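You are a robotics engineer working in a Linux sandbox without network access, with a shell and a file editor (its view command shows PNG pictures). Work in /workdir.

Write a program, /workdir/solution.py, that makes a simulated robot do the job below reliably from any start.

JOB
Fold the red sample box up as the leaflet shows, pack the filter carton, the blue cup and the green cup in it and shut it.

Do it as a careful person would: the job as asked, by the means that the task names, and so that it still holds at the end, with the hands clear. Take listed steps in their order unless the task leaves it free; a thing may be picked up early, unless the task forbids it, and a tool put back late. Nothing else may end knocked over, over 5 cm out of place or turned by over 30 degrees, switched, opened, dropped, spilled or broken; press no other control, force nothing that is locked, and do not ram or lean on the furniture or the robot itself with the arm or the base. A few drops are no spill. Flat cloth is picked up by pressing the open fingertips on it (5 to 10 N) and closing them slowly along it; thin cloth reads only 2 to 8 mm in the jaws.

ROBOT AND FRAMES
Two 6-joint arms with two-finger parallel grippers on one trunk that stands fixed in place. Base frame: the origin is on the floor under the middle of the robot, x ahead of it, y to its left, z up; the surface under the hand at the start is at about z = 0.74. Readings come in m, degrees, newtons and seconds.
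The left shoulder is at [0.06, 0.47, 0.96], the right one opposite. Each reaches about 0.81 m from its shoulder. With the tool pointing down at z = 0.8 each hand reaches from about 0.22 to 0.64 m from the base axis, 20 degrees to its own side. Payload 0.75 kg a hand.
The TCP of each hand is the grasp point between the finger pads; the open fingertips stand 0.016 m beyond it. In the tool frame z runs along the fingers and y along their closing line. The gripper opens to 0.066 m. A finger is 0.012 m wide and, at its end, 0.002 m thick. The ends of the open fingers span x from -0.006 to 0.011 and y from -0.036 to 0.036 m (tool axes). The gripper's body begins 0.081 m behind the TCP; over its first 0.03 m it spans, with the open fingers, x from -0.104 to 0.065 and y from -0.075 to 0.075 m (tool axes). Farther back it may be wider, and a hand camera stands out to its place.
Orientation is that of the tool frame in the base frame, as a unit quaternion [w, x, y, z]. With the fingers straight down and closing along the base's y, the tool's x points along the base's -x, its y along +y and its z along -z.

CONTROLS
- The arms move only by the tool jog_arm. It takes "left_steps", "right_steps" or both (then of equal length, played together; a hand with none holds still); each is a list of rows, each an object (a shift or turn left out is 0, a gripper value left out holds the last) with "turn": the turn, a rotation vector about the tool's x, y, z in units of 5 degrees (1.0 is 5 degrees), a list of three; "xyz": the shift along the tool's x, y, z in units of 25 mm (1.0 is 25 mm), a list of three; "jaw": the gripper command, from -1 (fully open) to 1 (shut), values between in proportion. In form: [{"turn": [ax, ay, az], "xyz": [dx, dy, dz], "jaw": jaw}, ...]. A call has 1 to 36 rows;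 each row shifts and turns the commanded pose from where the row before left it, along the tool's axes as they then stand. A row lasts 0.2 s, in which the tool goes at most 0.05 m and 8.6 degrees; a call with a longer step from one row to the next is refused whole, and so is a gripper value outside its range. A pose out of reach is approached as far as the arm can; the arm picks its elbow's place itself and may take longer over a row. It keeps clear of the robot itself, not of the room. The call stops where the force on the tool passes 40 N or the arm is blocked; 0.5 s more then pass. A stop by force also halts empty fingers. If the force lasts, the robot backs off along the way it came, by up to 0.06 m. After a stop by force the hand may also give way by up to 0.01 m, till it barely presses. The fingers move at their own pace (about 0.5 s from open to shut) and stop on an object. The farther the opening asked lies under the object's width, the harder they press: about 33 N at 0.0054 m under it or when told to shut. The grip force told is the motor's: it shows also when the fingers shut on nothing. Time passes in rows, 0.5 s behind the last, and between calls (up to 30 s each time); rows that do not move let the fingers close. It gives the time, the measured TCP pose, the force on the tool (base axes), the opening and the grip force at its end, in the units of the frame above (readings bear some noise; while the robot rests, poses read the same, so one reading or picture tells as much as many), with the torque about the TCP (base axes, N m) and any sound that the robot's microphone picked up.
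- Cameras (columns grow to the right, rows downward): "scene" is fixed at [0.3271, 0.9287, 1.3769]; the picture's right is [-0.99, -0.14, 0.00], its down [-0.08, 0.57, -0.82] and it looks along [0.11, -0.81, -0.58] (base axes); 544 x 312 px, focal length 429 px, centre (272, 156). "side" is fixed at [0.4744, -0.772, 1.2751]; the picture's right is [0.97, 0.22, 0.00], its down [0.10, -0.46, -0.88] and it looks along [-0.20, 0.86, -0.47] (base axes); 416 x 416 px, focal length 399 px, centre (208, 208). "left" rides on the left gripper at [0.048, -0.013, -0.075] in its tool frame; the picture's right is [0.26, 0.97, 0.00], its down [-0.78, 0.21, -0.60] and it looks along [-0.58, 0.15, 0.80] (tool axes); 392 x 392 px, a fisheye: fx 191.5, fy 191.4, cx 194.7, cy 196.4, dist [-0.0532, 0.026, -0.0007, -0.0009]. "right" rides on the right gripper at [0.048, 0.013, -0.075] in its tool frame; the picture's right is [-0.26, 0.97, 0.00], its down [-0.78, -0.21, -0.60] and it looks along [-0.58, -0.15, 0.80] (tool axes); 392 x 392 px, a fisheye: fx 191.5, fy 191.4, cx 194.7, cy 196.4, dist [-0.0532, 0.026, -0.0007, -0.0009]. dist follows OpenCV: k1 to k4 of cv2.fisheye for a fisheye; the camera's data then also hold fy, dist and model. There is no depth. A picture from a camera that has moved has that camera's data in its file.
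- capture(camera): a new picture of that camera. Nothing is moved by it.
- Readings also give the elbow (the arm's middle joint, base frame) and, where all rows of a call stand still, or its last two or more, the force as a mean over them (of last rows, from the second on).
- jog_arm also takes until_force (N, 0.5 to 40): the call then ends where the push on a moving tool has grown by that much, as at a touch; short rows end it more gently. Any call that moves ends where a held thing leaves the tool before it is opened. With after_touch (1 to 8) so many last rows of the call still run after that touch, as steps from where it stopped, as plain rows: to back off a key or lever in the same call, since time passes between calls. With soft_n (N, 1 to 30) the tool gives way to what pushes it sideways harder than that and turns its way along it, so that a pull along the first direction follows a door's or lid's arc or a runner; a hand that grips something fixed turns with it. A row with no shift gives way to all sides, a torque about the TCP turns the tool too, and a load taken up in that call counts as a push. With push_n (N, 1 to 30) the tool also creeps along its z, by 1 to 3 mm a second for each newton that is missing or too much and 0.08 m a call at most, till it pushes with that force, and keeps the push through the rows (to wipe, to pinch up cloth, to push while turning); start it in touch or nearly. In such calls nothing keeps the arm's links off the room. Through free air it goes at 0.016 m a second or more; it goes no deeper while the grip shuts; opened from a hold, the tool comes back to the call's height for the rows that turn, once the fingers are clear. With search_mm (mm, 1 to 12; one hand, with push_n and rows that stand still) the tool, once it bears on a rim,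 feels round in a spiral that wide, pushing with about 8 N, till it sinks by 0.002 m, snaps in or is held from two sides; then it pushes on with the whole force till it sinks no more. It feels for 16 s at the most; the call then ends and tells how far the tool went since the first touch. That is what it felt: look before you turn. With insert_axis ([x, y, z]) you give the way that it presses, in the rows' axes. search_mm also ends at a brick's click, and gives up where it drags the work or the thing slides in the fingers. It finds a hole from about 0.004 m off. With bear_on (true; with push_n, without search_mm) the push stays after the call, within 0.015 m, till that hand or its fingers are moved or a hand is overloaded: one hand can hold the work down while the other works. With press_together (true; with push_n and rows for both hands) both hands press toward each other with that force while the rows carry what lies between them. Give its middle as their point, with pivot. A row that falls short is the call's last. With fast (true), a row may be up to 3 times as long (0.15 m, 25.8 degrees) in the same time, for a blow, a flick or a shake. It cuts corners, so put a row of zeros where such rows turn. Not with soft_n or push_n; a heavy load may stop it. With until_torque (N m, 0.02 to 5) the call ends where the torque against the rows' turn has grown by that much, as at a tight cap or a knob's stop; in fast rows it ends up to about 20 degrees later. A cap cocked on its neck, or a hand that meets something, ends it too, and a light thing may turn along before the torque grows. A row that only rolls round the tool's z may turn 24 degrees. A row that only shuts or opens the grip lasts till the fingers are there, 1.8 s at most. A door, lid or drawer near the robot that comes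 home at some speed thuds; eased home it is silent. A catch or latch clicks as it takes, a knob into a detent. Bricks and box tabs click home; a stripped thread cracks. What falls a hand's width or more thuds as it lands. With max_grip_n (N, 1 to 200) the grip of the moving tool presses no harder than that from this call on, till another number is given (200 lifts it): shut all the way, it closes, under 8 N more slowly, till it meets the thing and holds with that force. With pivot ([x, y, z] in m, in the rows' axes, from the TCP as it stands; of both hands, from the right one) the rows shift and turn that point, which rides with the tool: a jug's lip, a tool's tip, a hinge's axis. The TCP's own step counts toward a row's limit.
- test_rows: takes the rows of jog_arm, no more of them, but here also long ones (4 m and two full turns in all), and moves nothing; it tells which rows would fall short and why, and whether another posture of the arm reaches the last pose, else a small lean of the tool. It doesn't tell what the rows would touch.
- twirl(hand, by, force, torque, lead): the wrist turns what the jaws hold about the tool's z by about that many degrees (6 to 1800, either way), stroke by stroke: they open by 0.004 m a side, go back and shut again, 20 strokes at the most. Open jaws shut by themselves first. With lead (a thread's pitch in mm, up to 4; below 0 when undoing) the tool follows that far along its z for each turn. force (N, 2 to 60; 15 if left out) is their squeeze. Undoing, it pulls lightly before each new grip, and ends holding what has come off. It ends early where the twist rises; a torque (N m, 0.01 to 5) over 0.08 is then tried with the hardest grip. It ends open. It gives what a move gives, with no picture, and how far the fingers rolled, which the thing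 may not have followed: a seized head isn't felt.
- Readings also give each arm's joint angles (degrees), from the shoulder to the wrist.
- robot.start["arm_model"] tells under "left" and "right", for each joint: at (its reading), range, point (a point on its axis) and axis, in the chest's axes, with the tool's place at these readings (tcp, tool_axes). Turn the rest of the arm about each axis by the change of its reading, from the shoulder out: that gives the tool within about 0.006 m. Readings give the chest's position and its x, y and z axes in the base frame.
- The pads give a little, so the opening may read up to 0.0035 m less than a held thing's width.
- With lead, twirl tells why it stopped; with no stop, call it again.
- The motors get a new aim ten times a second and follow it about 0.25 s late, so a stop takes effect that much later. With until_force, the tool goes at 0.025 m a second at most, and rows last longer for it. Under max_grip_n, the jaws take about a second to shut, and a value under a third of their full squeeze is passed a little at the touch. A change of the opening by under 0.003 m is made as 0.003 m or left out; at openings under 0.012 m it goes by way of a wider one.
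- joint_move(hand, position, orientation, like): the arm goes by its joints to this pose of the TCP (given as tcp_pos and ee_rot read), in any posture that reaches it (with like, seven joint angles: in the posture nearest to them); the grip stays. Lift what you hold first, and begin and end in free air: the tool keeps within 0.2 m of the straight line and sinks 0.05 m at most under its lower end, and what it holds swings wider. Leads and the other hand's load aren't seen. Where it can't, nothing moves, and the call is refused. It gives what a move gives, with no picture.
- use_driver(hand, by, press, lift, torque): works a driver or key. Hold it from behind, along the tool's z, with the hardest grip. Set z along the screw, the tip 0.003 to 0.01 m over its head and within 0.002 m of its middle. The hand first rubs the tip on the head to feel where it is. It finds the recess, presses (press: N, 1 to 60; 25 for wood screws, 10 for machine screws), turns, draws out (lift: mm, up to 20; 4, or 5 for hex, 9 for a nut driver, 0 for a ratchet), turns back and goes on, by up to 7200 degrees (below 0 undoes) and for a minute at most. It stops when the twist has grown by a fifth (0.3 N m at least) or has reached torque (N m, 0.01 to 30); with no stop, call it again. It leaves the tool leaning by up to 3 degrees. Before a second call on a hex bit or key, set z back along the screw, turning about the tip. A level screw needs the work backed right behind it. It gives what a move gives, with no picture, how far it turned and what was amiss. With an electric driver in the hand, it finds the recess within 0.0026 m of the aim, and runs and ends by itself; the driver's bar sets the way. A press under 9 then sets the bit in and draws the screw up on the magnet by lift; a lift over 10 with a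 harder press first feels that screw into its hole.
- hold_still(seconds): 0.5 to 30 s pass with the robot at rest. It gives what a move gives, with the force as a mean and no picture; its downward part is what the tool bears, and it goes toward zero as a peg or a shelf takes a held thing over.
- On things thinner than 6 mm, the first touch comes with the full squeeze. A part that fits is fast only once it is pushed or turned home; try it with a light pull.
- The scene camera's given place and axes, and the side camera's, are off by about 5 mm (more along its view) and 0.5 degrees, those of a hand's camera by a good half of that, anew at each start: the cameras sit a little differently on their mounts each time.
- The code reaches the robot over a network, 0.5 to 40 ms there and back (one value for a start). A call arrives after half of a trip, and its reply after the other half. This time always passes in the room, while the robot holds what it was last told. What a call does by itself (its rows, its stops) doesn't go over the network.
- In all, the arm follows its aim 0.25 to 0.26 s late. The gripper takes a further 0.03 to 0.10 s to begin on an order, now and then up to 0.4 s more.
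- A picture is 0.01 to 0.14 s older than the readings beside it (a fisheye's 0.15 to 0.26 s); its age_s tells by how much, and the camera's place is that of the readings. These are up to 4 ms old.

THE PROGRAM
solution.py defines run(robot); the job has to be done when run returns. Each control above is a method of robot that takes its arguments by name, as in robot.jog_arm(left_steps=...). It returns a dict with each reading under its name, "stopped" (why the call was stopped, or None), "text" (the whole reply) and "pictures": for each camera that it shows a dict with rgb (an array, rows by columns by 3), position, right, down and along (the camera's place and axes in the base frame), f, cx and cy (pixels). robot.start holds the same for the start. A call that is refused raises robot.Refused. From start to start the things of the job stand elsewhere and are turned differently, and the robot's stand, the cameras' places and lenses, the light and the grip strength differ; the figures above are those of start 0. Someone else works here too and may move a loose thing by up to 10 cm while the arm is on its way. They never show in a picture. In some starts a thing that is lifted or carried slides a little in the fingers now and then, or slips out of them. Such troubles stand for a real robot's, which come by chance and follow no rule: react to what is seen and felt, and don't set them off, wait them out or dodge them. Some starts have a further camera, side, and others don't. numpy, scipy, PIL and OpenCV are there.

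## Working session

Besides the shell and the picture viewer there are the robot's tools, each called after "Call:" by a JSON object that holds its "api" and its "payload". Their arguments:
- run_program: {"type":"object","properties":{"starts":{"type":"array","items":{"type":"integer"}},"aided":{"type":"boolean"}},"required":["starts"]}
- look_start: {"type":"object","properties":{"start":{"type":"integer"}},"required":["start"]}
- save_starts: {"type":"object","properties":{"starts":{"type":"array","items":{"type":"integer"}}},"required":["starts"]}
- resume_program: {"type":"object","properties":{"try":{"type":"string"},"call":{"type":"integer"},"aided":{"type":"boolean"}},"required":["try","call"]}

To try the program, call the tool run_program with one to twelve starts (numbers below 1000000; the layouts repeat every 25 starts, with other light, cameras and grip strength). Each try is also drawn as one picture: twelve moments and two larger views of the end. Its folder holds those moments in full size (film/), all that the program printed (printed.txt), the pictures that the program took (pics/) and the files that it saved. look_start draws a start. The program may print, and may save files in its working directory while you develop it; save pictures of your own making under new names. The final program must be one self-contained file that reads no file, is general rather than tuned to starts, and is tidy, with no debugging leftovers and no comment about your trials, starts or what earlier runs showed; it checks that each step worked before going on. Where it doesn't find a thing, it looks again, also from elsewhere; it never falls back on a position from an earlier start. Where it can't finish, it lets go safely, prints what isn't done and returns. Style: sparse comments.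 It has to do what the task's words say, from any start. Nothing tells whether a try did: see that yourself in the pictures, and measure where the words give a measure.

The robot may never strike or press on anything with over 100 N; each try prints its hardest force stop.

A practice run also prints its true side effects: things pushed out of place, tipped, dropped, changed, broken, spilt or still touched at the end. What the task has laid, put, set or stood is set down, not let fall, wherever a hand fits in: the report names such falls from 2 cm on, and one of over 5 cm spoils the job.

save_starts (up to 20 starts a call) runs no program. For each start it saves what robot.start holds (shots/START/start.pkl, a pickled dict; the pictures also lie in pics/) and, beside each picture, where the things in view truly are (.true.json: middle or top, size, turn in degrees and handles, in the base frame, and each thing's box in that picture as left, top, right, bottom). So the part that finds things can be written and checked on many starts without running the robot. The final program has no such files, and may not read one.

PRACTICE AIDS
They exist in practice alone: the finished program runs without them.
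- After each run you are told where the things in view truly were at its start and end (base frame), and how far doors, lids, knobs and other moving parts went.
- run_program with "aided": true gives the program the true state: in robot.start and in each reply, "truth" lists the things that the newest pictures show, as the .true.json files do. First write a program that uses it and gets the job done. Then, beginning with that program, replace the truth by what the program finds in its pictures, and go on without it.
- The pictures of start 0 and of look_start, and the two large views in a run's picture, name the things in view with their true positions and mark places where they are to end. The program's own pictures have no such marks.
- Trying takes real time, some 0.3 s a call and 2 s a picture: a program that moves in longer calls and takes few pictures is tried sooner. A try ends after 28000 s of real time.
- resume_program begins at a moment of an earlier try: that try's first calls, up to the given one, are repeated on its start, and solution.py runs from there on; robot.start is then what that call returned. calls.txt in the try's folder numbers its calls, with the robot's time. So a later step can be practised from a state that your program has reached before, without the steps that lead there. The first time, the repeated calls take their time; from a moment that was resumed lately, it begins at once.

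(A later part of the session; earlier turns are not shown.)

```bash
cd /workdir; cat src/g_job.py
```

```text
# ---------------------------------------------------------------- ways of touching the box

FORK = 30.0
LEANS = (-50, -75, -25, -100), (15, 25, 35, 45), (0, 90, -90)


def fingers(finger, gap):
    return np.vstack([finger_points(f, gap, 2) for f in ((finger,) if finger else (1, -1))])


def resting(point, R, finger=0, gap=0.0):
    """The way in which a fingertip stands on a level face at the point."""
    way = Way(point, R, tip(finger, gap), gap=gap)
    way.tcp[2] += point[2] - (way.tcp + fingers(finger, gap) @ R.T)[:, 2].min()
    return way


class Handling(Hands):
    def turned(self, azimuth, tilt, roll=0, side=1):
        return tool(self.box.pose[2] + azimuth * side, tilt, roll * side)

    def against(self, name, angles, R, finger, gap, reach, slide=0.0, push=0.0):
        """The way in which a finger pushes on the outer face of a panel, or (push below 0) stays that far off it."""
        turn, shift = self.box.frames(angles)[name]
        point = self.box.point(name, reach, slide, -CARD / 2, angles)
        way = Way(point, R, tip(finger, gap), turn[:, 2] * max(push, 0), float(gap))
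        flat, outline = (way.tcp + fingers(finger, way.gap) @ R.T - shift) @ turn, PANELS[name][3]
        over = ((flat[:, :2] > outline.min(0)) & (flat[:, :2] < outline.max(0))).all(1)
        way.tcp -= turn[:, 2] * (flat[over, 2].max(initial=0) + max(-push, 0))
        return way

    def pinching(self, name, angles, reach, slide, lean, flip, above=0.0):
        """The way in which the jaws straddle a panel, pointing at its crease (lean 0) or along it (90)."""
        turn, way = self.box.frames(angles)[name][0], PANELS[name][2]
        c, s = cos_sin(lean)
        y, z = turn[:, 2] * flip, -turn @ (way * c + abs(np.cross(way, Z)) * s)
        return Way(self.box.point(name, reach, slide, above, angles), np.c_[np.cross(y, z), y, z], tip(0, 0))

    def wedge(self, back, lid, reach, turn, gap):
        """The way in which one fingertip bears on the lid while the jaws, turned off its plane, span the flap."""
        angles = {'back': back, 'lid': lid}
        outward, _, inward = self.box.frames(angles)['lid'][0].T
        c, s = cos_sin(turn)
        y = inward * c + outward * s
        z = rot(y * -15) @ (inward * s - outward * c)
        return Way(self.box.point('lid', reach, -30, -CARD / 2, angles), np.c_[np.cross(y, z), y, z],
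                   vec(4.5, -gap / 2, 16.2), gap=float(gap))

    def side_grip(self):
        return self.pinching(('side', -1), {}, 28, 0, 0, -1)

    def front_grip(self):
        return self.pinching('front', {'front': 90}, 15, 50, 0, 1, 2.8)

    def pressing(self, arm, spots, beside=(), moves=(np.zeros(3),)):
        """The way to press on one of the spots that leaves most room, also after these changes of the box's pose."""
        def plan(spot, azimuth, tilt, roll):
            R = tool(azimuth * arm.side, tilt, roll * arm.side)
            return [resting(Box(*self.box.pose + move).world(*spot), R) for move in moves]
        return plan(*self.choose(arm, plan, spots, *LEANS, beside=beside, clear=len(moves) == 1))[0]

    def press(self, arm, way, force):
        arm.holding = way
        self.travel(arm, way.shifted(Z * (65 if way.point[2] < TABLE + 20 else 25)))
        self.move({arm: [way.shifted(Z * 3)]}, 10)
        self.settle(arm, 1.5)
        self.move({arm: [way.shifted(0, -Z * force)]}, 3)

    def release(self, *arms, height=40):
        ways = {arm: Way(*arm.pose(arm.aim)) for arm in arms}
        self.move({arm: [way, way.shifted(height * Z)] for arm, way in ways.items()}, 8)

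    def grip(self, arm, gap, force=200):
        self.send({arm: [(arm.aim, gap, arm.push, arm.at)]}, 2, max_grip_n=force)

    def clamp(self, arm, target, *unsure, depth=40, thick=1.8):
        """Takes a panel between the jaws; target gives the way for the box as last seen."""
        for _ in range(3):
            before = target()
            before.gap = FORK
            self.travel(arm, before.shifted(-depth * before.R[:, 2]))
            self.look(*unsure)
            way = target()
            if np.linalg.norm(way.tcp - before.tcp) < 15:
                break
        self.move({arm: [way.shifted((8 - depth) * way.R[:, 2]), way]}, 8)
        self.settle(arm)
        self.grip(arm, 0)
        self.say('clamped', arm)
        if abs(arm.width - thick) > 1.3:
            raise Failed('the jaws missed the card')

    def unclamp(self, arm, depth=40):
        self.grip(arm, 24)
        p, R = arm.pose(arm.aim)
        self.move({arm: [Way(p - depth * R[:, 2], R)]})

    def slide(self, arm, grip, pose):
        """Slides the box to the pose by the wall in the jaws."""
        start, ways = self.box.pose, []
        for t in np.linspace(0, 1, 6)[1:]:
            self.box.pose = start + (pose - start) * t
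            ways.append(grip())
        self.move({arm: ways}, 8)
        self.settle(arm)
        self.move({arm: [ways[-1].shifted(0, -5 * Z)]})


# ---------------------------------------------------------------- the job

# Where the box is worked on: within both arms' reach, with the lid turned away from the leaflet.
FOR_SIDES, FOR_FRONT, FOR_BACK = vec(327, -124, -3), vec(370, -90, -30), vec(335, -40, -50)
FOR_FAR_WING, FOR_FLAP = vec(305, -30, -78), vec(345, -40, -38)
FOR_PACKING, FOR_LID = vec(325, -30, -55), vec(390, -50, -40)
ASIDE = {'left': ((340, 300), (310, 340), (380, 310)), 'right': ((320, -490), (410, -510), (490, -520), (310, -560))}
PLACES = {'filter carton': (12, 44), 'blue cup': (-6, 0), 'green cup': (11, -51)}
# front wall, its tool's azimuth and tilt, reach and slide on the inner wall
RAISING = ((12, -90, 50, 26, 75), (25, -80, 45, 28, 72), (40, -60, 38, 30, 66), (55, -40, 30, 33, 58),
           (70, -20, 24, 36, 50), (80, 0, 20, 37, 44), (90, 0, 20, 37, 44))
# front wall, wall top, inner wall, tool's tilt, opening, reach, push
ROLLING = ((70, 2, 2, 20, 50, 40, 2), (90, 9, 8, 20, 50, 40, 6), (90, 22, 12, 20, 50, 40, 6), (86, 42, 14, 20, 50, 40, 5),
           (84, 62, 16, 20, 50, 40, 4), (84, 82, 22, 18, 50, 41, 4), (87, 90, 32, 10, 47, 42, 4), (90, 95, 42, 0, 43, 43, 3),
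           (90, 95, 50, 0, 38, 43, 3), (90, 95, 58, 0, 33, 43, 3), (90, 95, 64, 0, 28, 43, 3))


class Job(Handling):
    def drag_blank(self):
        change = FOR_SIDES - self.box.pose
        moves = [change * share for share in ((0, 0, 0), (0, 0.5, 0.5), (0.3, 1, 1), (1, 1, 1))]
        ways = {}
        for arm in self.arms:
            spots = [(x, y * arm.side, CARD) for x, y in ((0, 110), (45, 110), (90, 110), (-45, 110))]
            ways[arm] = self.pressing(arm, spots, list(ways.values()), moves)
            self.travel(arm, ways[arm].shifted(30 * Z))
        self.move({arm: [way.shifted(3 * Z), way.shifted(0, -9 * Z)] for arm, way in ways.items()}, 5)
        paths = {}
        for arm, way in ways.items():
            points = np.array([Box(*self.box.pose + move).world(self.box.local(way.point)) for move in moves])
            paths[arm] = [Way(b, way.R, way.at, 5 * unit(b - a) - 9 * Z) for a, b in zip(points, points[1:])]
        self.move(paths, 8)
        self.move({arm: [path[-1].shifted(path[-1].point - arm.where(path[-1].at), path[-1].push)]
                   for arm, path in paths.items()}, 4)
        self.box.pose = FOR_SIDES.copy()
        self.say('dragged', *self.arms)
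        self.release(*self.arms)
        self.look()

    def sweeping(self, arm, start):
        name, R = ('side', arm.side), self.turned(-90, 20, -90, arm.side)
        return [self.against(name, {name: a}, R, arm.side, FORK, np.interp(a, (20, 60), (44, 40)), push=5)
                for a in np.linspace(start, 140, 9)]

    def prising(self, name, slide, flip):
        """Ways in which one fingertip stands just inside a crease, and the jaws span the flat panel and turn it up."""
        _, at, way, _ = PANELS[name]
        outward = self.box.R @ way
        level = np.c_[np.cross(outward * flip, -Z), outward * flip, -Z]
        foot = self.box.world(at + abs(np.cross(way, Z)) * slide - 4 * way + Z * CARD / 2)
        return [Way(foot, rot(np.cross(outward, Z) * turn) @ level, vec(5, -flip * 29, 16.2), gap=56.0)
                for turn in (-2.8, -2, -1, 1, 4, 8, 13, 22, 37)]

    def prise(self, name):
        """Lifts a side off the table by the friction of a finger on its cut edge."""
        arm = self.right
        option = self.choose(arm, lambda *o: self.prising(name, *o), (0, -25, 25), (1, -1))
        self.park(self.left)
        self.travel(arm, self.prising(name, *option)[0].shifted(25 * Z))
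        self.look()
        ways = self.prising(name, *option)
        self.move({arm: [ways[0].shifted(4 * Z)]}, 6)
        self.settle(arm)
        self.move({arm: [ways[0].shifted(0, -20 * Z)]}, 3)
        self.say('pressed', arm)
        self.grip(arm, 0, 13)
        self.say('spanned', arm)
        for way in ways[1:]:
            way.gap = None
            self.move({arm: [way.shifted(0, -20 * Z)]})
        self.say('lifted', arm)
        self.wait(5)
        self.move({arm: [ways[-2].shifted(0, -20 * Z), ways[-2]]})
        self.grip(arm, 60)
        self.move({arm: [ways[-2].shifted(-50 * ways[-2].R[:, 2])]})
        self.box.angles[name] = 18.0
        self.look(name)
        self.say('prised')

    def fold_side(self, arm):
        name, other = ('side', arm.side), self.other(arm)
        if self.box.angles[name] < 10:
            self.prise(name)
        if self.box.angles[name] < 10:
            raise Failed('the side slipped off the fingertip')
        self.park(arm)
        spots = [(0, y * other.side, CARD) for y in (30, 45, 15)]
        self.press(other, self.pressing(other, spots, self.sweeping(arm, 20)[::2]), 15)
        self.travel(arm, self.sweeping(arm, self.box.angles[name])[0].shifted(self.box.R @ Y * 25 * arm.side))
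        self.look(name)
        ways = self.sweeping(arm, self.box.angles[name])
        self.move({arm: [ways[0].shifted(-3 * Z)] + ways[1:]}, 5)
        self.say('over', arm)
        self.wait(10)
        self.move({arm: [self.against(name, {name: a}, ways[0].R, arm.side, FORK, reach, push=push)
                         for a, reach, push in ((120, 40, 0), (100, 40, 0), (80, 40, -8), (80, 80, -10))]}, 8)
        self.release(other, height=60)
        self.box.angles[name] = 79.0
        self.look(name)

    def ear_twisting(self, name, lean, flip):
        return [self.pinching(name, {name: a}, 38, 3 * name[1], lean * name[1], flip)
                for a in np.linspace(self.box.angles[name], 146, 9)]

    def fold_ear(self, name):
        arm, other = self.arms[::name[1]]
        option = self.choose(arm, lambda *o: self.ear_twisting(name, *o)[::2], (90, 105, 75, 118), (1, -1))
        far = 1 if name[0] == 'front ear' else -1
        spots = [(x * far, y * other.side, CARD) for x, y in ((0, 20), (10, 0), (110, 10), (110, 50))]
        hold = self.pressing(other, spots, self.ear_twisting(name, *option)[::2])
        self.park(arm)
        self.press(other, hold, 15)
        self.clamp(arm, lambda: self.ear_twisting(name, *option)[0], ('side', name[1]), name)
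        ways = self.ear_twisting(name, *option)
        self.move({arm: ways[1:]})
        self.say('over', arm, other)
        self.wait(10)
        self.move({arm: ways[-2:-5:-1]})
        self.unclamp(arm)
        self.release(other, height=60)
        self.box.angles[name] = 85.0
        self.look(name)

    def raising(self):
        return [self.against('inner', {'front': front, 'top': 3, 'inner': 3}, self.turned(azimuth, tilt, -90), 1, OPEN,
                             reach, slide, 3) for front, azimuth, tilt, reach, slide in RAISING]

    def rolling(self, stops=ROLLING):
        return [self.against('inner', {'front': front, 'top': top, 'inner': inner}, self.turned(0, tilt, -90), -1, gap,
                             reach, 44, push) for front, top, inner, tilt, gap, reach, push in stops]

    def hold_base(self):
        spots = [(x, y, CARD) for x, y in ((25, -40), (10, -40), (25, -25), (35, -55))]
        self.press(self.right, self.pressing(self.right, spots, self.raising()[::3] + self.rolling()[::3]), 20)

    def under_front(self):
        return resting(self.box.world(-145, 74, 3), self.turned(-90, 50, -90), 1, OPEN)

    def raise_front(self):
        """The right hand tips the box, so that a left finger gets under the front wall and can push it up."""
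        left, right, box = self.left, self.right, self.box
        self.park(left)
        self.clamp(right, self.side_grip, ('side', -1))
        self.slide(right, self.side_grip, FOR_FRONT)
        outside = box.R @ Y * 30 + 3 * Z
        self.travel(left, self.under_front().shifted(outside + 20 * Z))
        self.look()
        level = Way(*right.pose(right.aim))
        self.move({left: [self.under_front().shifted(outside)], right: [level.swung(box.world(272, 0, 0), box.R @ Y * 4.5)]}, 5)
        self.settle(left, 1.5)
        self.move({left: [self.under_front()]}, 5)
        self.move({right: [level]}, 5)
        self.unclamp(right)
        self.say('under', left)
        self.hold_base()
        self.look()
        self.move({left: self.raising()}, 5)
        self.say('raised', left, right)
        self.wait(3)
        self.move({left: [self.against('inner', {'front': front}, self.turned(0, 20, -90), 1, OPEN, reach, 44, push)
                          for front, reach, push in ((70, 37, 0), (52, 40, -8), (52, 75, -8))]})
        box.angles['front'] = 52.0
        self.look('front')

    def roll_in(self):
        """Rolls the inner wall over and pinches it to the front wall."""
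        left, right, box = self.left, self.right, self.box
        front, top, inner = (box.angles[name] for name in ('front', 'top', 'inner'))
        start = self.rolling([(front, top, inner, 20, 50, 40, -10)])[0]
        self.travel(left, start.shifted(25 * Z))
        self.move({left: [start]})
        for way in self.rolling([stop for stop in ROLLING if sum(stop[:3]) > front + top + inner]):
            self.move({left: [way], right: [right.holding.shifted(0, -20 * Z - 0.7 * way.push * (1, 1, 0))]}, 4)
            self.say('roll', left)
        self.grip(left, 0)
        self.say('pinched', left)

    def rock(self):
        """Shears the pinched walls against each other, which drives the tabs down."""
        for tilt in (7, -2, 7, -2):
            way = Way(self.box.world(-65.6, 44, 9), self.turned(0, tilt, -90), tip(1, self.left.width), gap=0)
            self.move({self.left: [way]}, rest=2)
            self.say('rock', self.left)

    def fold_front(self):
        left, right, box = self.left, self.right, self.box
        if box.angles['front'] < 30:
            self.raise_front()
        else:
            self.hold_base()
        self.sounds = ''
        self.roll_in()
        self.rock()
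        self.release(right, height=70)
        if 'click' not in self.sounds:
            box.angles.update(front=90, top=70, inner=110)
            spots = [(-60, y, 54) for y in (-45, -60, -30)]
            self.press(right, self.pressing(right, spots, [Way(*left.pose(left.aim), gap=14.0)]), 22)
            for _ in range(3):
                self.say('pressed', left, right)
                self.grip(left, 14)
                self.say('eased', left, right)
                if 'click' in self.sounds:
                    break
                self.grip(left, 0)
                self.rock()
            self.release(right)
        self.unclamp(left, 60)
        box.angles.update({'front': 90, 'top': 81, 'inner': 99, ('side', 1): 89, ('side', -1): 89,
                           ('front ear', 1): 90, ('front ear', -1): 90})
        self.park(right)
        self.look('inner')

    def hold_front(self, pose):
        if self.left.width > 12:
            self.clamp(self.left, self.front_grip, depth=55, thick=8.3)
        self.slide(self.left, self.front_grip, pose)

    def back_raising(self, lean, flip):
        ways = [self.pinching('flap', {'back': back}, 24, -45, lean, flip) for back in (0, 10, 20, 30, 45, 60, 75, 90)]
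        return self.pitched(ways)

    def pitched(self, ways):
        hinge = self.box.world(-65.5, 0, 0)
        return [way.swung(hinge, self.box.R @ Y * -pitch) for way, pitch in zip(ways, (16, 12, 6, 0, 0, 0, 0, 0))]

    def raise_back(self):
        """The left hand tips the box, so that the right can take the flap and swing the back wall up by it."""
        left, right = self.left, self.right
        self.hold_front(FOR_BACK)
        option = self.choose(right, self.back_raising, (-30, -45, -15), (1, -1), beside=[self.front_grip()])
        start = self.back_raising(*option)[0]
        start.gap = 56.0
        self.travel(right, start.shifted(-40 * start.R[:, 2]))
        self.look('back')
        ways, holds = self.back_raising(*option), self.pitched([Way(*left.pose(left.aim))] * 8)
        self.move({left: holds[:1]})
        self.move({right: ways[:1]}, 8)
        self.grip(right, 0)
        self.say('clamped', right)
        self.move({left: holds[1:], right: ways[1:]}, 10)
        self.say('up', right)
        self.wait(8)
        self.move({right: ways[-2:-4:-1]})
        self.unclamp(right)
        self.box.angles['back'] = 40.0
        self.look('back')

    def wing_twisting(self, side, lean, flip, back):
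        name, start = ('wing', side), self.box.angles['back']
        return [self.pinching(name, {name: a, 'back': start + (back - start) * min(a / 80, 1)}, 36, 30, lean, flip)
                for a in np.linspace(self.box.angles[name], 145, 9)]

    def fold_wing(self, side):
        name, right = ('wing', side), self.right
        self.park(right)
        self.hold_front(FOR_BACK if side < 0 else FOR_FAR_WING)
        option = self.choose(right, lambda *o: self.wing_twisting(side, *o), (60, 70), (1, -1), (55, 70, 88),
                             beside=[self.front_grip()])
        self.clamp(right, lambda: self.wing_twisting(side, *option)[0], 'back', name)
        ways = self.wing_twisting(side, *option)
        self.move({right: ways[1:]})
        self.say('over', right)
        self.wait(12)
        self.move({right: ways[-2:-5:-1]})
        self.unclamp(right)
        self.box.angles[name] = 85.0
        self.look('back', name)

    def flap_twisting(self, lean, flip):
        back, lid, flap = (self.box.angles[name] for name in ('back', 'lid', 'flap'))
        return [self.pinching('flap', {'back': back + (30 - back) * t, 'lid': lid, 'flap': flap + (118 - flap) * t},
                              24, -30, lean, flip) for t in np.linspace(0, 1, 7)]

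    def fold_flap(self):
        right = self.right
        self.park(right)
        self.hold_front(FOR_FLAP)
        option = self.choose(right, self.flap_twisting, (-30, -45, -15), (1, -1), beside=[self.front_grip()])
        self.clamp(right, lambda: self.flap_twisting(*option)[0], 'back', 'flap')
        ways = self.flap_twisting(*option)
        self.move({right: ways[1:]})
        self.say('over', right)
        self.wait(8)
        self.move({right: ways[-2:-4:-1]})
        self.unclamp(right)
        self.box.angles['flap'] = 65.0
        self.look('back', 'flap')

    def wedging(self):
        back, lid = self.box.angles['back'], self.box.angles['lid']
        start = self.wedge(back, lid, 100, 0, OPEN)
        off = start.R[:, 1] * -8
        return [start.shifted(off - 45 * start.R[:, 2]), start.shifted(off), start,
                self.wedge(max(back, 60), max(lid, 4), 102, 22, OPEN), self.wedge(78, max(lid, 7), 105, 44, 60)]

    def lid_pressing(self, lid, push, azimuth, tilt, roll):
        return self.against('lid', {'back': 90, 'lid': lid}, self.turned(azimuth, tilt, roll), 0, 0, 80, 50, push)

    def shut(self):
        """The right hand squeezes flap and lid to a wedge and carries it over; the left then presses the lid home."""
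        left, right, box = self.left, self.right, self.box
        self.park(right)
        self.hold_front(FOR_LID)
        self.travel(right, self.wedging()[0])
        self.look('back', 'lid', 'flap')
        self.move({right: self.wedging()[1:]}, 6)
        lid = max(box.angles['lid'], 7)
        self.move({right: [self.wedge(78, lid, *stop) for stop in
                           ((105, 44, 44), (102, 38, 39), (99, 31, 34), (96, 24, 28), (93, 18, 22))]}, 1.5, 2)
        self.say('wedged', right)
        self.move({right: [self.wedge(88, max(lid, 16), 93, 18, 22)]}, 6)
        self.unclamp(left, 55)
        box.angles.update(back=88, lid=max(lid, 16), flap=130)
        self.park(left)
        self.say('alone', right)
        self.move({right: [self.wedge(90, lid, 93, 18, 22) for lid in (30, 45, 60, 76)]}, 6)
        self.settle(right)
        self.say('down', right)
        box.angles.update(back=90, lid=76)
        wedge = Way(*right.pose(right.aim), gap=22.0)
        option = self.choose(left, lambda *o: [self.lid_pressing(a, 0, *o) for a in (75, 90)],
                             (-70, -90, -110), (40, 30), (0, 90, -90), beside=[wedge])
        self.travel(left, self.lid_pressing(76, -30, *option))
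        self.look('lid')
        self.move({left: [self.lid_pressing(box.angles['lid'], push, *option) for push in (0, 3)]}, 5)
        self.grip(right, 28)
        wedge.gap = None
        self.move({right: [wedge.shifted(-45 * wedge.R[:, 2])]}, 5)
        self.say('let go', left)
        self.move({left: [self.lid_pressing(a, 2, *option) for a in (84, 90)]}, 3)
        self.settle(left)
        self.say('home', left)
        self.release(left)
        box.angles.update(lid=90, flap=90)
        self.look('lid')

    def arm_for(self, name):
        return self.right if self.items[name].round else self.left

    def carry(self, name, spots, headings, floor=0.0, lift=None):
        """Takes an item to the best of the spots and sets it down there, the tool facing one of the headings."""
        arm, item = self.arm_for(name), self.items[name]
        facing = np.degrees(np.arctan2(*(item.pose[:2] - shoulder(arm.side)[:2])[::-1]))

        def plan(spot, heading, turn, tilt, lean):
            azimuth = facing + turn if item.round else item.pose[2] + 180 * round((facing - item.pose[2]) / 180) + turn
            up, R = 7 if item.round else 10 + abs(lean) / 3, rot(X * lean) @ tool(0, tilt)
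            start = Way(vec(*item.pose[:2], item.z + up), rz(azimuth) @ R, tip(0, 0), gap=min(item.size[1] + 22, OPEN))
            return [start.shifted(-55 * start.R[:, 2]), start,
                    Way(vec(*spot[:2], TABLE + floor + up + 1), rz(heading) @ R, tip(0, 0), gap=item.size[1] + 9 + abs(lean) / 3)]
        turns, leans = ((0, 30, -30, 60, -60, 90, -90), (0,)) if item.round else ((0, 180), (0, 12, -12, 22, -22))
        for _ in range(3):
            del self.items[name]
            option = self.choose(arm, plan, spots, headings, turns, (0, 15, -15, 30, -30, 42), leans, enough=15)
            self.items[name] = item
            before = plan(*option)[0]
            self.travel(arm, before)
            self.look_for(name)
            item = self.items[name]
            if np.linalg.norm(plan(*option)[0].tcp - before.tcp) < 12:
                break
        above, start, end = plan(*option)
        self.move({arm: [above.shifted(10 * start.R[:, 2]), start]}, 8)
        self.settle(arm)
        self.grip(arm, 0, 8)
        self.say('got', arm)
        if not -14 < arm.width - item.size[1] < 3 + abs(option[-1]) / 3:
            raise Failed(f'the jaws missed the {name}')
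        start.gap, end.gap, opening = None, None, end.gap
        path = np.linspace(start.point, end.point, 30)
        free = all(other.distance(path).min() > 55 for other in self.items.values() if other is not item)
        lift = lift or (9 if free else 42)
        arm.carrying = True
        self.move({arm: [start.shifted(lift * Z), end.shifted((lift - floor) * Z)]}, 14)
        self.settle(arm)
        self.move({arm: [end]}, 6, 1)
        self.say('down', arm)
        arm.carrying = False
        self.grip(arm, opening)
        item.pose, item.z = vec(*end.point[:2], option[1]), TABLE + floor
        self.move({arm: [end.shifted(-65 * end.R[:, 2])]})
        self.grip(arm, OPEN)
        self.look_for(name)

    def is_aside(self, name):
        x, y, _ = self.items[name].pose
        return y < max(-495, min(-450, -450 - (x - 400))) if self.items[name].round else y > 260 and x < 410

    def put_aside(self, name):
        arm, others = self.arm_for(name), [self.box] + [item for n, item in self.items.items() if n != name]
        spots = sorted(ASIDE[arm.name], key=lambda spot: -min(50, *(o.distance(vec(*spot, TABLE)) for o in others)))
        self.carry(name, spots[:1], np.array([0, -40, 40, -80, 80]) * arm.side)

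    def is_packed(self, name):
        item = self.items[name]
        x, y, _ = self.box.local(vec(*item.pose[:2], 0))
        return abs(x) < 45 and abs(y) < 70 and item.z < TABLE + 10

    def pack(self, name):
        arm = self.arm_for(name)
        if self.left.width < 12:
            self.hold_front(FOR_PACKING)
            self.unclamp(self.left, 55)
        self.park(self.other(arm))
        self.look()
        headings = (90, -90) if self.items[name].round else (0, 180)
        self.carry(name, [self.box.world(*PLACES[name], 0)], self.box.pose[2] + vec(*headings), CARD, 66)

    def let_go(self):
        """Takes both hands off whatever they touch; an item in the jaws is set down first."""
        for arm in self.arms:
            arm.restart()
        for arm in self.arms:
            try:
                p, R = arm.pose()
                if arm.carrying and arm.width > 25:
                    self.move({arm: [Way(p + Z * (TABLE + 12 - arm.where(tip(0, 0))[2]), R)]}, 4)
            except Stopped:
                pass
            arm.carrying = False
            self.grip(arm, min(max(arm.width + 12, 24), OPEN))
        for arm in self.arms:
            p, R = arm.pose()
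            self.move({arm: [Way(p - 45 * R[:, 2] + 10 * Z, R)]}, 8)
        for arm in self.arms:
            self.park(arm)

    def steps(self):
        """What is to be done, how to tell that it is, and how to do it."""
        def folded(**least):
            return lambda: all(self.box.angles[name] > angle for name, angle in least.items())

        def beyond(name, angle):
            return lambda: self.box.angles[name] > angle
        call = functools.partial
        for name in sorted(SIZES, key=lambda n: self.items[n].pose[1]):
            yield f'move the {name} aside', call(self.is_aside, name), call(self.put_aside, name)
        yield 'bring the blank within reach', lambda: (abs(self.box.pose - FOR_SIDES) < (10, 14, 5)).all(), self.drag_blank
        for arm in self.arms:
            yield f'fold the {arm.name} side', beyond(('side', arm.side), 70), call(self.fold_side, arm)
        for ear in (('front ear', 1), ('back ear', 1), ('back ear', -1), ('front ear', -1)):
            yield f'fold a {ear[0]}', beyond(ear, 72), call(self.fold_ear, ear)
        yield 'lock the front wall', folded(front=84, top=70, inner=88), self.fold_front
        yield 'raise the back wall', folded(back=28), self.raise_back
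        for side in (-1, 1):
            yield 'fold a wing', beyond(('wing', side), 76), call(self.fold_wing, side)
        yield 'fold the flap', folded(flap=50), self.fold_flap
        for name in SIZES:
            yield f'pack the {name}', call(self.is_packed, name), call(self.pack, name)
        yield 'shut the lid', folded(back=84, lid=85), self.shut

    def ensure(self, what, done, step):
        for _ in range(3):
            if done():
                return
            try:
                step()
            except Failed as trouble:
                log('TROUBLE', what, trouble)
                self.let_go()
                self.look(*PANELS)
        if not done():
            raise Failed(what)
```

```bash
cd /workdir; W=230 ./L . 067 | sed -n '331,480p' | grep -v "roll l\|rock l"
```

```text
TROUBLE fold the left side the side slipped off the fingertip
align left
align right
choice right [0, 1] 18.2
[214] pressed r aim [-0.0, 87.2, 3.0] err [-0.1, 0.3, 0.9] F [-1.0, -3.0, 24.0] w 54.7 
[220] spanned r aim [-0.0, 87.2, 3.0] err [0.1, 0.4, 0.9] F [-1.0, 0.0, 25.0] w 50.8  box [0.0, 2.0, 0.0]
[228] lifted r aim [0.0, 87.2, 3.0] err [-1.1, -1.0, -0.9] F [8.0, 8.0, 6.0] w 44.3 sL=43 box [0.0, -2.0, 1.0]
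[240] prised sL=22
choice right [(0, -45, 3.0), -100, 35, 90] 30
[263] over l aim [-0.0, 61.7, 28.6] err [0.4, 3.4, -2.3] F [-11.0, 20.0, 10.0] w 30.6 sL=139 feL=-7 beL=-7
[281] done sL=84 feL=-1 beL=-1
STEP 5 fold the right side
choice right [0, -1] 30
[297] pressed r aim [0.0, -87.2, 3.0] err [0.1, -0.6, 0.6] F [-8.0, -9.0, 26.0] w 55.8 
[303] spanned r aim [0.0, -87.2, 3.0] err [0.3, 1.1, 0.8] F [-5.0, -5.0, 27.0] w 51.1 
[311] lifted r aim [0.0, -87.2, 3.0] err [-0.2, -1.6, -1.7] F [-3.0, -6.0, 17.0] w 45.4 sR=41
[323] prised sR=21
choice left [(0, 45, 3.0), -25, 25, 0] 13.5
[347] over r aim [-0.0, -61.7, 28.6] err [-0.1, -1.2, 0.4] F [-7.0, -11.0, 11.0] w 30.2 sR=139 feR=-6 beR=-6
[364] done sR=84 feR=-0 beR=-0
STEP 6 fold a front ear
choice left [105, 1] 28.1
choice right [(110, -10, 3.0), -50, 15, 0] 30
[389] clamped l aim [-98.9, 96.8, 46.8] err [0.5, -0.2, 0.3] F [-2.0, 5.0, -0.0] w 1.8 sL=83 feL=-2
[396] over l aim [-29.3, 73.2, 32.5] err [0.2, -0.0, -0.3] F [-4.0, 10.0, 3.0] w 1.8 r aim [110.0, -10.0, 4.4] err [1.3, 0.7, 0.1] F [-3.0, -3.0, 20.0] w 0.0 feL=145
[416] done sL=84 feL=86
STEP 7 fold a back ear
choice left [105, -1] 2.2
choice right [(0, -20, 3.0), -100, 25, -90] 16.0
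[438] clamped l aim [98.9, 96.6, 46.8] err [0.9, 0.2, -0.2] F [11.0, -11.0, 1.0] w 1.8 beL=-0
[444] over l aim [29.3, 73.1, 32.4] err [-0.2, -1.0, -0.2] F [12.0, -14.0, 6.0] w 1.8 r aim [-1.0, -20.1, 3.8] err [-0.3, -0.2, -0.1] F [-3.0, -4.0, 20.0] w 0.0 beL=145
[464] done beL=87
STEP 8 fold a back ear
choice right [90, 1] 30
choice left [(-10, 0, 3.0), -50, 35, -90] 9.3
[488] clamped r aim [103.3, -96.3, 46.2] err [-0.0, -0.2, 0.4] F [5.0, 4.0, -3.0] w 1.8 sL=88 feL=96
[495] over r aim [29.3, -73.2, 32.5] err [3.6, -1.4, 0.2] F [11.0, 8.0, -8.0] w 1.8 l aim [-12.0, -0.3, 4.1] err [-1.3, -3.0, -0.0] F [-5.0, 6.0, 20.0] w 0.0 beR=145
[515] done sL=84 feL=86 beR=86
STEP 9 fold a front ear
choice right [90, -1] 18.1
choice left [(110, 50, 3.0), -75, 45, 0] 9.8
[541] clamped r aim [-98.8, -94.3, 30.1] err [-0.3, -0.1, 0.1] F [2.0, 1.0, 7.0] w 1.8 sR=85 feR=2
[548] over r aim [-29.3, -73.1, 32.4] err [4.0, 0.6, 0.4] F [9.0, 10.0, -8.0] w 1.8 l aim [110.0, 50.0, 6.9] err [-0.2, -1.1, -0.7] F [-5.0, 5.0, 17.0] w 0.0 sR=83 feR=146
[568] done feR=87
STEP 10 lock the front wall
[586] clamped r aim [-4.5, -96.5, 45.4] err [0.4, 1.1, 0.4] F [0.0, 0.0, 4.0] w 1.8 
[604] under l aim [-145.0, 74.0, 3.8] err [1.8, -0.4, -0.2] F [-7.0, 2.0, 5.0] w 65.9 front=1 back=1 sR=84 wR=1 box [0.0, -2.0, 0.0] tilt 2 0.7
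choice right [(25, -40, 3.0), -75, 15, 90] 11.5
[622] raised l aim [-62.3, 44.0, 93.7] err [-0.4, 3.5, -2.2] F [-17.0, 11.0, 1.0] w 65.9 r aim [23.7, -37.3, 3.5] err [-0.8, 0.7, 0.2] F [-2.0, -8.0, 28.0] w 0.0 feL=89 front=88 top=5 back=0 inner=4 feR=89
[650] pinched l aim [-40.4, 44.0, 10.9] err [-3.3, 1.0, 2.1] F [11.0, -5.0, 1.0] w 8.3 sL=88 top=71 inner=109 sR=88 box [2.0, 0.0, 0.0]
HEARD click, click
[668] done inner=99
STEP 11 raise the back wall
[680] clamped l aim [-61.3, 45.5, 32.7] err [0.3, 0.5, -0.6] F [-10.0, 5.0, 2.0] w 8.3 top=81
choice right [-30, 1] 30
[693] clamped r aim [242.2, -45.0, 89.8] err [-1.9, -1.1, -6.0] F [-2.0, -3.0, 5.0] w 1.8 back=-2 lid=-1 flap=2 box [-2.0, 2.0, 0.0] tilt 16 0.8
[700] up r aim [64.0, -45.0, 192.5] err [1.4, -1.2, -1.7] F [4.0, -10.0, -2.0] w 1.8 beL=89 back=82 lid=10 flap=-2 tilt 1 0.7
[714] done beL=87 back=40 lid=0 flap=0 tilt 1 0.7
STEP 12 fold a wing
choice right [60, 1, 55] 30
[733] clamped r aim [181.2, -126.9, 100.3] err [-0.6, -0.1, -0.2] F [3.0, 3.0, 3.0] w 1.8 
[740] over r aim [125.2, -57.2, 125.7] err [1.3, 0.2, -2.3] F [1.0, -16.0, 2.0] w 1.8 back=50 lid=4 wR=142 flap=-8 box [0.0, 2.0, -1.0]
[759] done back=40 lid=0 wR=85 flap=-1
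STEP 13 fold a wing
choice right [70, 1, 55] 26.2
[781] clamped r aim [178.9, 132.5, 99.0] err [-0.0, -0.4, -0.1] F [-3.0, 14.0, -0.0] w 1.8 back=39 lid=1
[788] over r aim [125.1, 57.2, 125.8] err [1.5, 0.7, 2.8] F [-6.0, 13.0, -5.0] w 1.8 top=82 back=53 wL=143 flap=-4 tilt 1 0.7
[807] done back=40 wL=86 lid=0 flap=-1 tilt 1 0.7
STEP 14 fold the flap
align right
choice right [-15, 1] 25.4
align right
[823] clamped r aim [209.2, -30.0, 125.6] err [0.1, -0.7, -0.3] F [10.0, 13.0, 0.0] w 1.8 
[828] over r aim [187.8, -30.0, 98.3] err [1.3, -1.8, 2.0] F [2.0, -10.0, 5.0] w 1.8 lid=2 flap=116
[842] done back=34 lid=1 flap=68
STEP 15 pack the filter carton
align right
choice left [array([366.26097498, -14.41989317, 740.        ]), np.float64(-55.079690203195625), 0, 15, 12] 15
[866] got l aim [-260.3, 203.7, 14.0] err [1.8, 0.6, -0.1] F [-7.0, -2.0, 3.0] w 38.2 inner=98
[878] down l aim [12.0, 44.0, 18.0] err [-0.1, -0.3, -0.4] F [-1.0, -1.0, 6.0] w 37.8 
[883] done 
STEP 16 pack the blue cup
choice right [array([320.87936029, -24.84801951, 740.        ]), np.float64(34.920309796804375), 0, 0, 0] 10.9
[899] got r aim [445.5, -203.1, 23.2] err [0.5, -0.6, 0.1] F [-3.0, -3.0, 3.0] w 34.9 
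[915] down r aim [-6.0, 0.0, 11.0] err [-0.2, 0.8, -0.4] F [-1.0, 3.0, 5.0] w 33.8 back=29 lid=-2 beR=86 flap=69 box [-10.0, 285.0, -22.0] tilt 8 0.8
choice right [array([314.17731859, 271.12363613, 740.        ]), np.float64(10.920309796804375), 0, 0, 0] -41.3
[930] got r aim [284.5, -45.7, 7.0] err [1.0, -0.9, -3.8] F [4.0, -2.0, 2.0] w 36.4 back=30 flap=67 tilt 3 0.7
[942] down r aim [149.8, -90.3, 9.4] err [4.7, -3.5, 18.1] F [11.0, -6.0, 2.0] w 33.8 flap=69 box [24.0, 89.0, -16.0] tilt 2 0.7
choice right [array([343.94944924, 368.1985397 , 740.        ]), np.float64(-6.079690203195625), 0, 0, 0] -41.3
TIGHT right -18.3
align right
[965] got r aim [269.5, -59.3, 23.2] err [8.2, -2.2, 3.5] F [22.0, -5.0, 1.0] w 34.6 beL=86 back=31 flap=66
[986] down r aim [267.2, -62.6, 8.8] err [5.2, -1.1, 9.4] F [-7.0, 2.0, 2.0] w 33.5 back=29 tilt 6 0.7
File "solution.py", line 1461, in test File "solution.py", line 1430, in work File "solution.py", line 1365, in ensure raise Failed(what) <run_path>.Failed: pack the blue cup
END 647 994.5 real 473
```

```bash
cd /workdir; cat src/a_base.py src/b_box.py
```

```text
"""Folds the red sample box, packs it and shuts it. Lengths are in mm, angles in degrees."""
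import copy
import functools
import itertools
import re

import cv2
import numpy as np
from scipy.ndimage import binary_opening, distance_transform_edt, label, map_coordinates
from scipy.spatial import cKDTree
from scipy.spatial.transform import Rotation

TABLE = 740.0
SIGN = {'left': 1, 'right': -1}
X, Y, Z = np.eye(3)


class Failed(Exception):
    pass


def vec(*a):
    return np.array(a, float)


def unit(v):
    return v / (np.linalg.norm(v, axis=-1, keepdims=True) + 1e-12)


def rot(v):
    return Rotation.from_rotvec(v, degrees=True).as_matrix()


def rotvec(R):
    return Rotation.from_matrix(R).as_rotvec(degrees=True)


def cos_sin(a):
    return np.cos(np.radians(a)), np.sin(np.radians(a))


def rz(a):
    c, s = cos_sin(a)
    return np.array([[c, -s, 0], [s, c, 0], [0, 0, 1]])


def ry(a):
    c, s = cos_sin(a)
    return np.array([[c, 0, s], [0, 1, 0], [-s, 0, c]])


def wrap(a):
    return (a + 180) % 360 - 180


def tool(azimuth, tilt, roll=0):
    """Fingers lean from straight down by tilt toward azimuth, rolled about their own axis."""
    return rz(azimuth) @ ry(180 - tilt) @ rz(roll)


# ---------------------------------------------------------------- kinematics

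UPPER, FORE, HAND, KINK = 305.94, 300.0, 199.7, 11.31


def shoulder(side):
    return vec(60, 470 * side, 960)


def chain(side, q):
    """Points and axes of the six joints, TCP and tool axes."""
    waist = rz(q[0])
    elbow = shoulder(side) + waist @ ry(q[1] + KINK)[:, 2] * UPPER
    fore = waist @ ry(q[1] + q[2]) @ rz(q[3])
    wrist = elbow + fore[:, 2] * FORE
    R = fore @ ry(q[4]) @ rz(q[5])
    points = np.array([shoulder(side), shoulder(side), elbow, wrist, wrist, wrist])
    axes = np.array([Z, waist[:, 1], waist[:, 1], fore[:, 2], fore[:, 1], R[:, 2]])
    return points, axes, wrist + R[:, 2] * HAND, R


def forward(side, q):
    return chain(side, q)[2:]


def inverse(side, p, R):
    d = p - R[:, 2] * HAND - shoulder(side)
    bend = np.arccos(np.clip((d @ d - UPPER ** 2 - FORE ** 2) / (2 * UPPER * FORE), -1, 1))
    lean = np.arctan2(np.hypot(d[0], d[1]), d[2]) - np.arctan2(FORE * np.sin(bend), UPPER + FORE * np.cos(bend))
    waist, lean, bend = np.degrees([np.arctan2(d[1], d[0]), lean, bend])
    M = (rz(waist) @ ry(lean + bend)).T @ R
    w = np.degrees([np.arctan2(M[1, 2], M[0, 2]), np.arccos(np.clip(M[2, 2], -1, 1)), np.arctan2(M[2, 1], -M[2, 0])])
    return np.r_[waist, lean - KINK, bend + KINK, w]


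def jacobian(side, q, point=np.zeros(3)):
    """Shift of a point of the tool (mm) and its turn (degrees) for each degree of the joints."""
    points, axes, p, R = chain(side, q)
    return np.r_[np.radians(np.cross(axes, p + R @ point - points).T), axes.T]


# ---------------------------------------------------------------- pictures

class Camera:
    def __init__(self, picture):
        self.rgb = picture['rgb']
        self.p = np.array(picture['position']) * 1000
        u, _, v = np.linalg.svd(np.array([picture[k] for k in ('right', 'down', 'along')]).T)
        self.R = u @ v
        self.f = vec(picture['f'], picture.get('fy', picture['f']))
        self.c = vec(picture['cx'], picture['cy'])
        self.dist = picture['dist'] if picture.get('model') == 'fisheye' else None

    def bend(self, a):
        return a * (1 + sum(k * a ** (2 * i + 2) for i, k in enumerate(self.dist)))

    def project(self, points, move=None):
        """Pixels of the points; move is a further shift and turn of the camera."""
        p, R = (self.p, self.R) if move is None else (self.p + move[:3], rot(move[3:]) @ self.R)
        c = (points - p) @ R
        if self.dist is None:
            return self.c + self.f * c[..., :2] / np.maximum(c[..., 2:], 1e-3)
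        r = np.linalg.norm(c[..., :2], axis=-1, keepdims=True) + 1e-9
        return self.c + self.f * c[..., :2] / r * self.bend(np.minimum(np.arctan2(r, c[..., 2:]), 1.5))

    def rays(self, pixels):
        m = (pixels - self.c) / self.f
        if self.dist is None:
            return unit(np.concatenate([m, np.ones_like(m[..., :1])], -1)) @ self.R.T
        a = np.linspace(0, 1.6, 400)
        a = np.interp(np.linalg.norm(m, axis=-1, keepdims=True), self.bend(a), a)
        return np.concatenate([unit(m) * np.sin(a), np.cos(a)], -1) @ self.R.T

    def covers(self, pixels, margin=3):
        h, w = self.rgb.shape[:2]
        inside = (pixels >= margin).all(-1) & (pixels < vec(w, h) - 1 - margin).all(-1)
        return inside if self.dist is None else inside & (np.linalg.norm(pixels - self.c, axis=-1) < 193 - margin)

    def move(self, move):
        self.p, self.R = self.p + move[:3], rot(move[3:]) @ self.R


def sample(image, pixels):
    return map_coordinates(image, [pixels[..., 1], pixels[..., 0]], order=1, mode='nearest')


def along(corners, spacing, closed=False):
    """Evenly spread points of a polyline, with its direction at each."""
    corners = np.array(corners, float)
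    points, ways = [], []
    for a, b in zip(corners, np.roll(corners, -1, 0) if closed else corners[1:]):
        n = int(round(np.linalg.norm(b - a) / spacing))
        points += [a + (b - a) * (i + 0.5) / n for i in range(n)]
        ways += [unit(b - a)] * n
    return np.array(points), np.array(ways)


def normals(camera, points, ways, outward, move=None):
    pixels = camera.project(points, move)
    t = unit(camera.project(points + ways, move) - pixels)
    n = np.c_[t[:, 1], -t[:, 0]]
    return pixels, n * np.sign(((camera.project(points + outward, move) - pixels) * n).sum(1, keepdims=True))


def find_drops(image, pixels, n, reach):
    """Where the image falls most steeply along each normal, and by how much."""
    s = np.arange(-reach - 1, reach + 1.01, 0.25)
    profile = sample(image, pixels[:, None] + n[:, None] * s[:, None])
    drop = profile[:, :-8] - profile[:, 8:]
    return pixels + n * s[4:-4][drop.argmax(1)][:, None], drop.max(1)


def robust_step(residual, x, scale, prior, rounds=3):
    """Gauss-Newton with outliers played down; prior is the expected size of each unknown."""
    for _ in range(rounds):
        r = residual(x)
        J = np.array([(residual(x + d * 0.01) - r) / 0.01 for d in np.eye(len(x))]).T
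        w = 1 / (1 + (r / scale) ** 2) / scale ** 2
        H = J.T @ (J * w[:, None])
        x = x - np.linalg.solve(H + np.diag(1 / prior ** 2), J.T @ (w * r) + x / prior ** 2)
    return x, H


# ---------------------------------------------------------------- the box
# Box frame: origin under the middle of the base, x toward the lid, y to the left.

CARD = 3.0


def mirrored(half):
    return list(half) + [(x, -y) for x, y in half[::-1]]


def make_panels():
    """name: (parent, point of the crease, way from the crease to the free edge, flat outline)"""
    panels = {
        'base': (None, (0, 0), (1, 0), mirrored([(-64.1, 91.2), (64, 91.2)])),
        'front': ('base', (-64.1, 0), (-1, 0), mirrored([(-113.3, 92.7), (-64.1, 92.7)])),
        'top': ('front', (-113.3, 0), (-1, 0), mirrored([(-119.3, 90), (-113.3, 90)])),
        'inner': ('top', (-119.3, 0), (-1, 0), mirrored([(-166.2, 86.5), (-119.3, 89.2)])),
        'back': ('base', (64, 0), (1, 0), mirrored([(64, 92.7), (113, 92.7)])),
        'lid': ('back', (113, 0), (1, 0), mirrored([(113, 88), (231, 88)])),
        'flap': ('lid', (231, 0), (1, 0), mirrored([(231, 82.6), (272.5, 71.4)]))}
    for s in (1, -1):
        for name, parent, at, way, outline in (
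                ('side', 'base', (0, 91.2), (0, 1), [(-60.8, 91.2), (-60.8, 141), (60.8, 141), (60.8, 91.2)]),
                ('front ear', ('side', s), (-60.8, 117), (-1, 0),
                 [(-60.8, 94.5), (-120.7, 94.5), (-120.7, 129), (-100, 139.3), (-60.8, 139.3)]),
                ('back ear', ('side', s), (60.8, 117), (1, 0),
                 [(60.8, 139.3), (97.5, 139.3), (117.8, 129), (117.8, 94.5), (60.8, 94.5)]),
                ('wing', 'lid', (171, 86.7), (0, 1),
                 [(119.5, 86.7), (121.2, 94), (126.2, 102.5), (142.3, 117.6), (164, 128.5), (209.4, 128.5), (224.7, 86.7)])):
            panels[name, s] = parent, at * vec(1, s), way * vec(1, s), np.array(outline)[::s] * (1, s)
    return {k: (parent, np.r_[at, CARD / 2], np.r_[way, 0.0], np.array(outline, float))
            for k, (parent, at, way, outline) in panels.items()}


PANELS = make_panels()
OUTLINE = np.array(mirrored([
    (-166.2, 32.5), (-169.3, 33.5), (-169.3, 66), (-166.2, 67.3), (-166.2, 86.5), (-120.7, 89.2), (-120.7, 129),
    (-100, 139.3), (-61, 139.3), (-61, 140.9), (61, 140.9), (61, 139.3), (97.5, 139.3), (117.8, 129), (117.8, 94.5),
    (119.5, 87), (121.2, 94), (126.2, 102.5), (142.3, 117.6), (164, 128.5), (209.4, 128.5), (224.2, 88.4),
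    (231.4, 88.4), (231.4, 82.6), (272.5, 71.4)]))
RIM, RIM_WAY = along(np.c_[OUTLINE, np.full(len(OUTLINE), CARD)], 5, closed=True)
RIM, RIM_WAY = (a[(abs(abs(RIM[:, 0]) - 119) > 3) | (abs(RIM[:, 1]) > 97)] for a in (RIM, RIM_WAY))
RIM_OUT = np.cross(Z, RIM_WAY)


class Box:
    def __init__(self, x, y, yaw):
        self.pose = vec(x, y, yaw)
        self.angles = dict.fromkeys(PANELS, 0.0)

    @property
    def R(self):
        return rz(self.pose[2])

    def world(self, *point):
        """Base-frame place of a point, or of an array of points, given in the box frame."""
        return np.squeeze(np.array(point, float)) @ self.R.T + vec(*self.pose[:2], TABLE)

    def local(self, points):
        return (points - vec(*self.pose[:2], TABLE)) @ self.R

    def frames(self, angles=None):
        """For each panel the turn and shift that take its flat points into the base frame."""
        angles = {**self.angles, **(angles or {})}
        frames = {None: (self.R, self.world(0, 0, 0))}
        for name, (parent, at, way, _) in PANELS.items():
            R, t = frames[parent]
            fold = rot(np.cross(way, Z) * angles[name]) if angles[name] else np.eye(3)
            frames[name] = R @ fold, t + R @ (at - fold @ at)
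        return frames

    def point(self, name, reach, slide=0.0, above=0.0, angles=None):
        """A point of a panel: reach from its crease, slide along it, above its inner face."""
        _, at, way, _ = PANELS[name]
        R, t = self.frames(angles)[name]
        return R @ (at + way * reach + abs(np.cross(way, Z)) * slide + Z * above) + t

    def distance(self, points, angles=None, skip=()):
        frames, nearest = self.frames(angles), np.inf
        for name, (_, _, _, outline) in PANELS.items():
            if name not in skip:
                R, t = frames[name]
                nearest = np.minimum(nearest, block_distance((points - t) @ R, np.r_[outline.min(0), 0],
                                                             np.r_[outline.max(0), CARD]))
        return nearest


def block_distance(points, low, high):
    d = np.maximum(low - points, points - high)
    return np.linalg.norm(np.maximum(d, 0), axis=-1) + np.minimum(d.max(-1), 0)


def redness(rgb):
    f = cv2.GaussianBlur(rgb.astype(np.float32), (0, 0), 0.7)
    return (f[..., 0] - f[..., 1]) / (f[..., 0] + f[..., 1] + 30)


def sight_blank(camera, box, search=7):
    """The move of the camera that lays the flat blank's outline on its picture, and how firmly it is known."""
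    red, light = redness(camera.rgb), camera.rgb.max(2).astype(np.float32)
    points, ways, out = box.world(RIM), RIM_WAY @ box.R.T, RIM_OUT @ box.R.T
    seen = np.where(light > 0.45 * np.median(light[60:250, 100:290]), red, np.nan)
    pixels, n = normals(camera, points[::3], ways[::3], out[::3])
    pairs = camera.p + 100 * camera.rays(np.array([pixels - 4 * n, pixels + 4 * n]))
    steps = np.arange(-search, search + 0.1, 1.4)
    best, move = -1, None
    for turn in np.stack(np.meshgrid(steps, steps, steps[::2]), -1).reshape(-1, 3):
        trial = np.r_[0, 0, 0, camera.R @ turn]
        inner, outer = sample(seen, camera.project(pairs, trial))
        score = np.nansum(np.clip(inner - outer, -0.15, 0.15))
        if score > best:
            best, move = score, trial
    for reach in (10, 7, 5, 3, 2):
        pixels, n = normals(camera, points, ways, out, move)
        edge, drop = find_drops(red, pixels, n, reach)
        good = (drop > 0.07) & np.isfinite(sample(seen, edge + 3 * n)) & camera.covers(edge)
        if good.sum() < 50:
            return None

        def residual(m):
            return ((camera.project(points[good], m) - edge[good]) * n[good]).sum(1)
        move, firmness = robust_step(residual, move, reach / 4, vec(30, 30, 30, 10, 10, 10))
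    return (move, firmness) if (np.abs(residual(move)) < 0.7).sum() >= 50 else None


class Item:
    def __init__(self, name, size, pose):
        self.name, self.size, self.pose, self.z = name, vec(*size), vec(*pose), TABLE
        self.round = size[0] == size[1]

    def distance(self, points):
        local = (points - vec(*self.pose[:2], self.z)) @ rz(self.pose[2])
        if self.round:
            local = np.stack([np.hypot(local[..., 0], local[..., 1]), 0 * local[..., 1], local[..., 2]], -1)
        return block_distance(local, self.size * (-0.5, -0.5, 0), self.size * (0.5, 0.5, 1))


SIZES = {'filter carton': (75, 36, 30), 'blue cup': (42, 42, 32), 'green cup': (52, 52, 29)}
```

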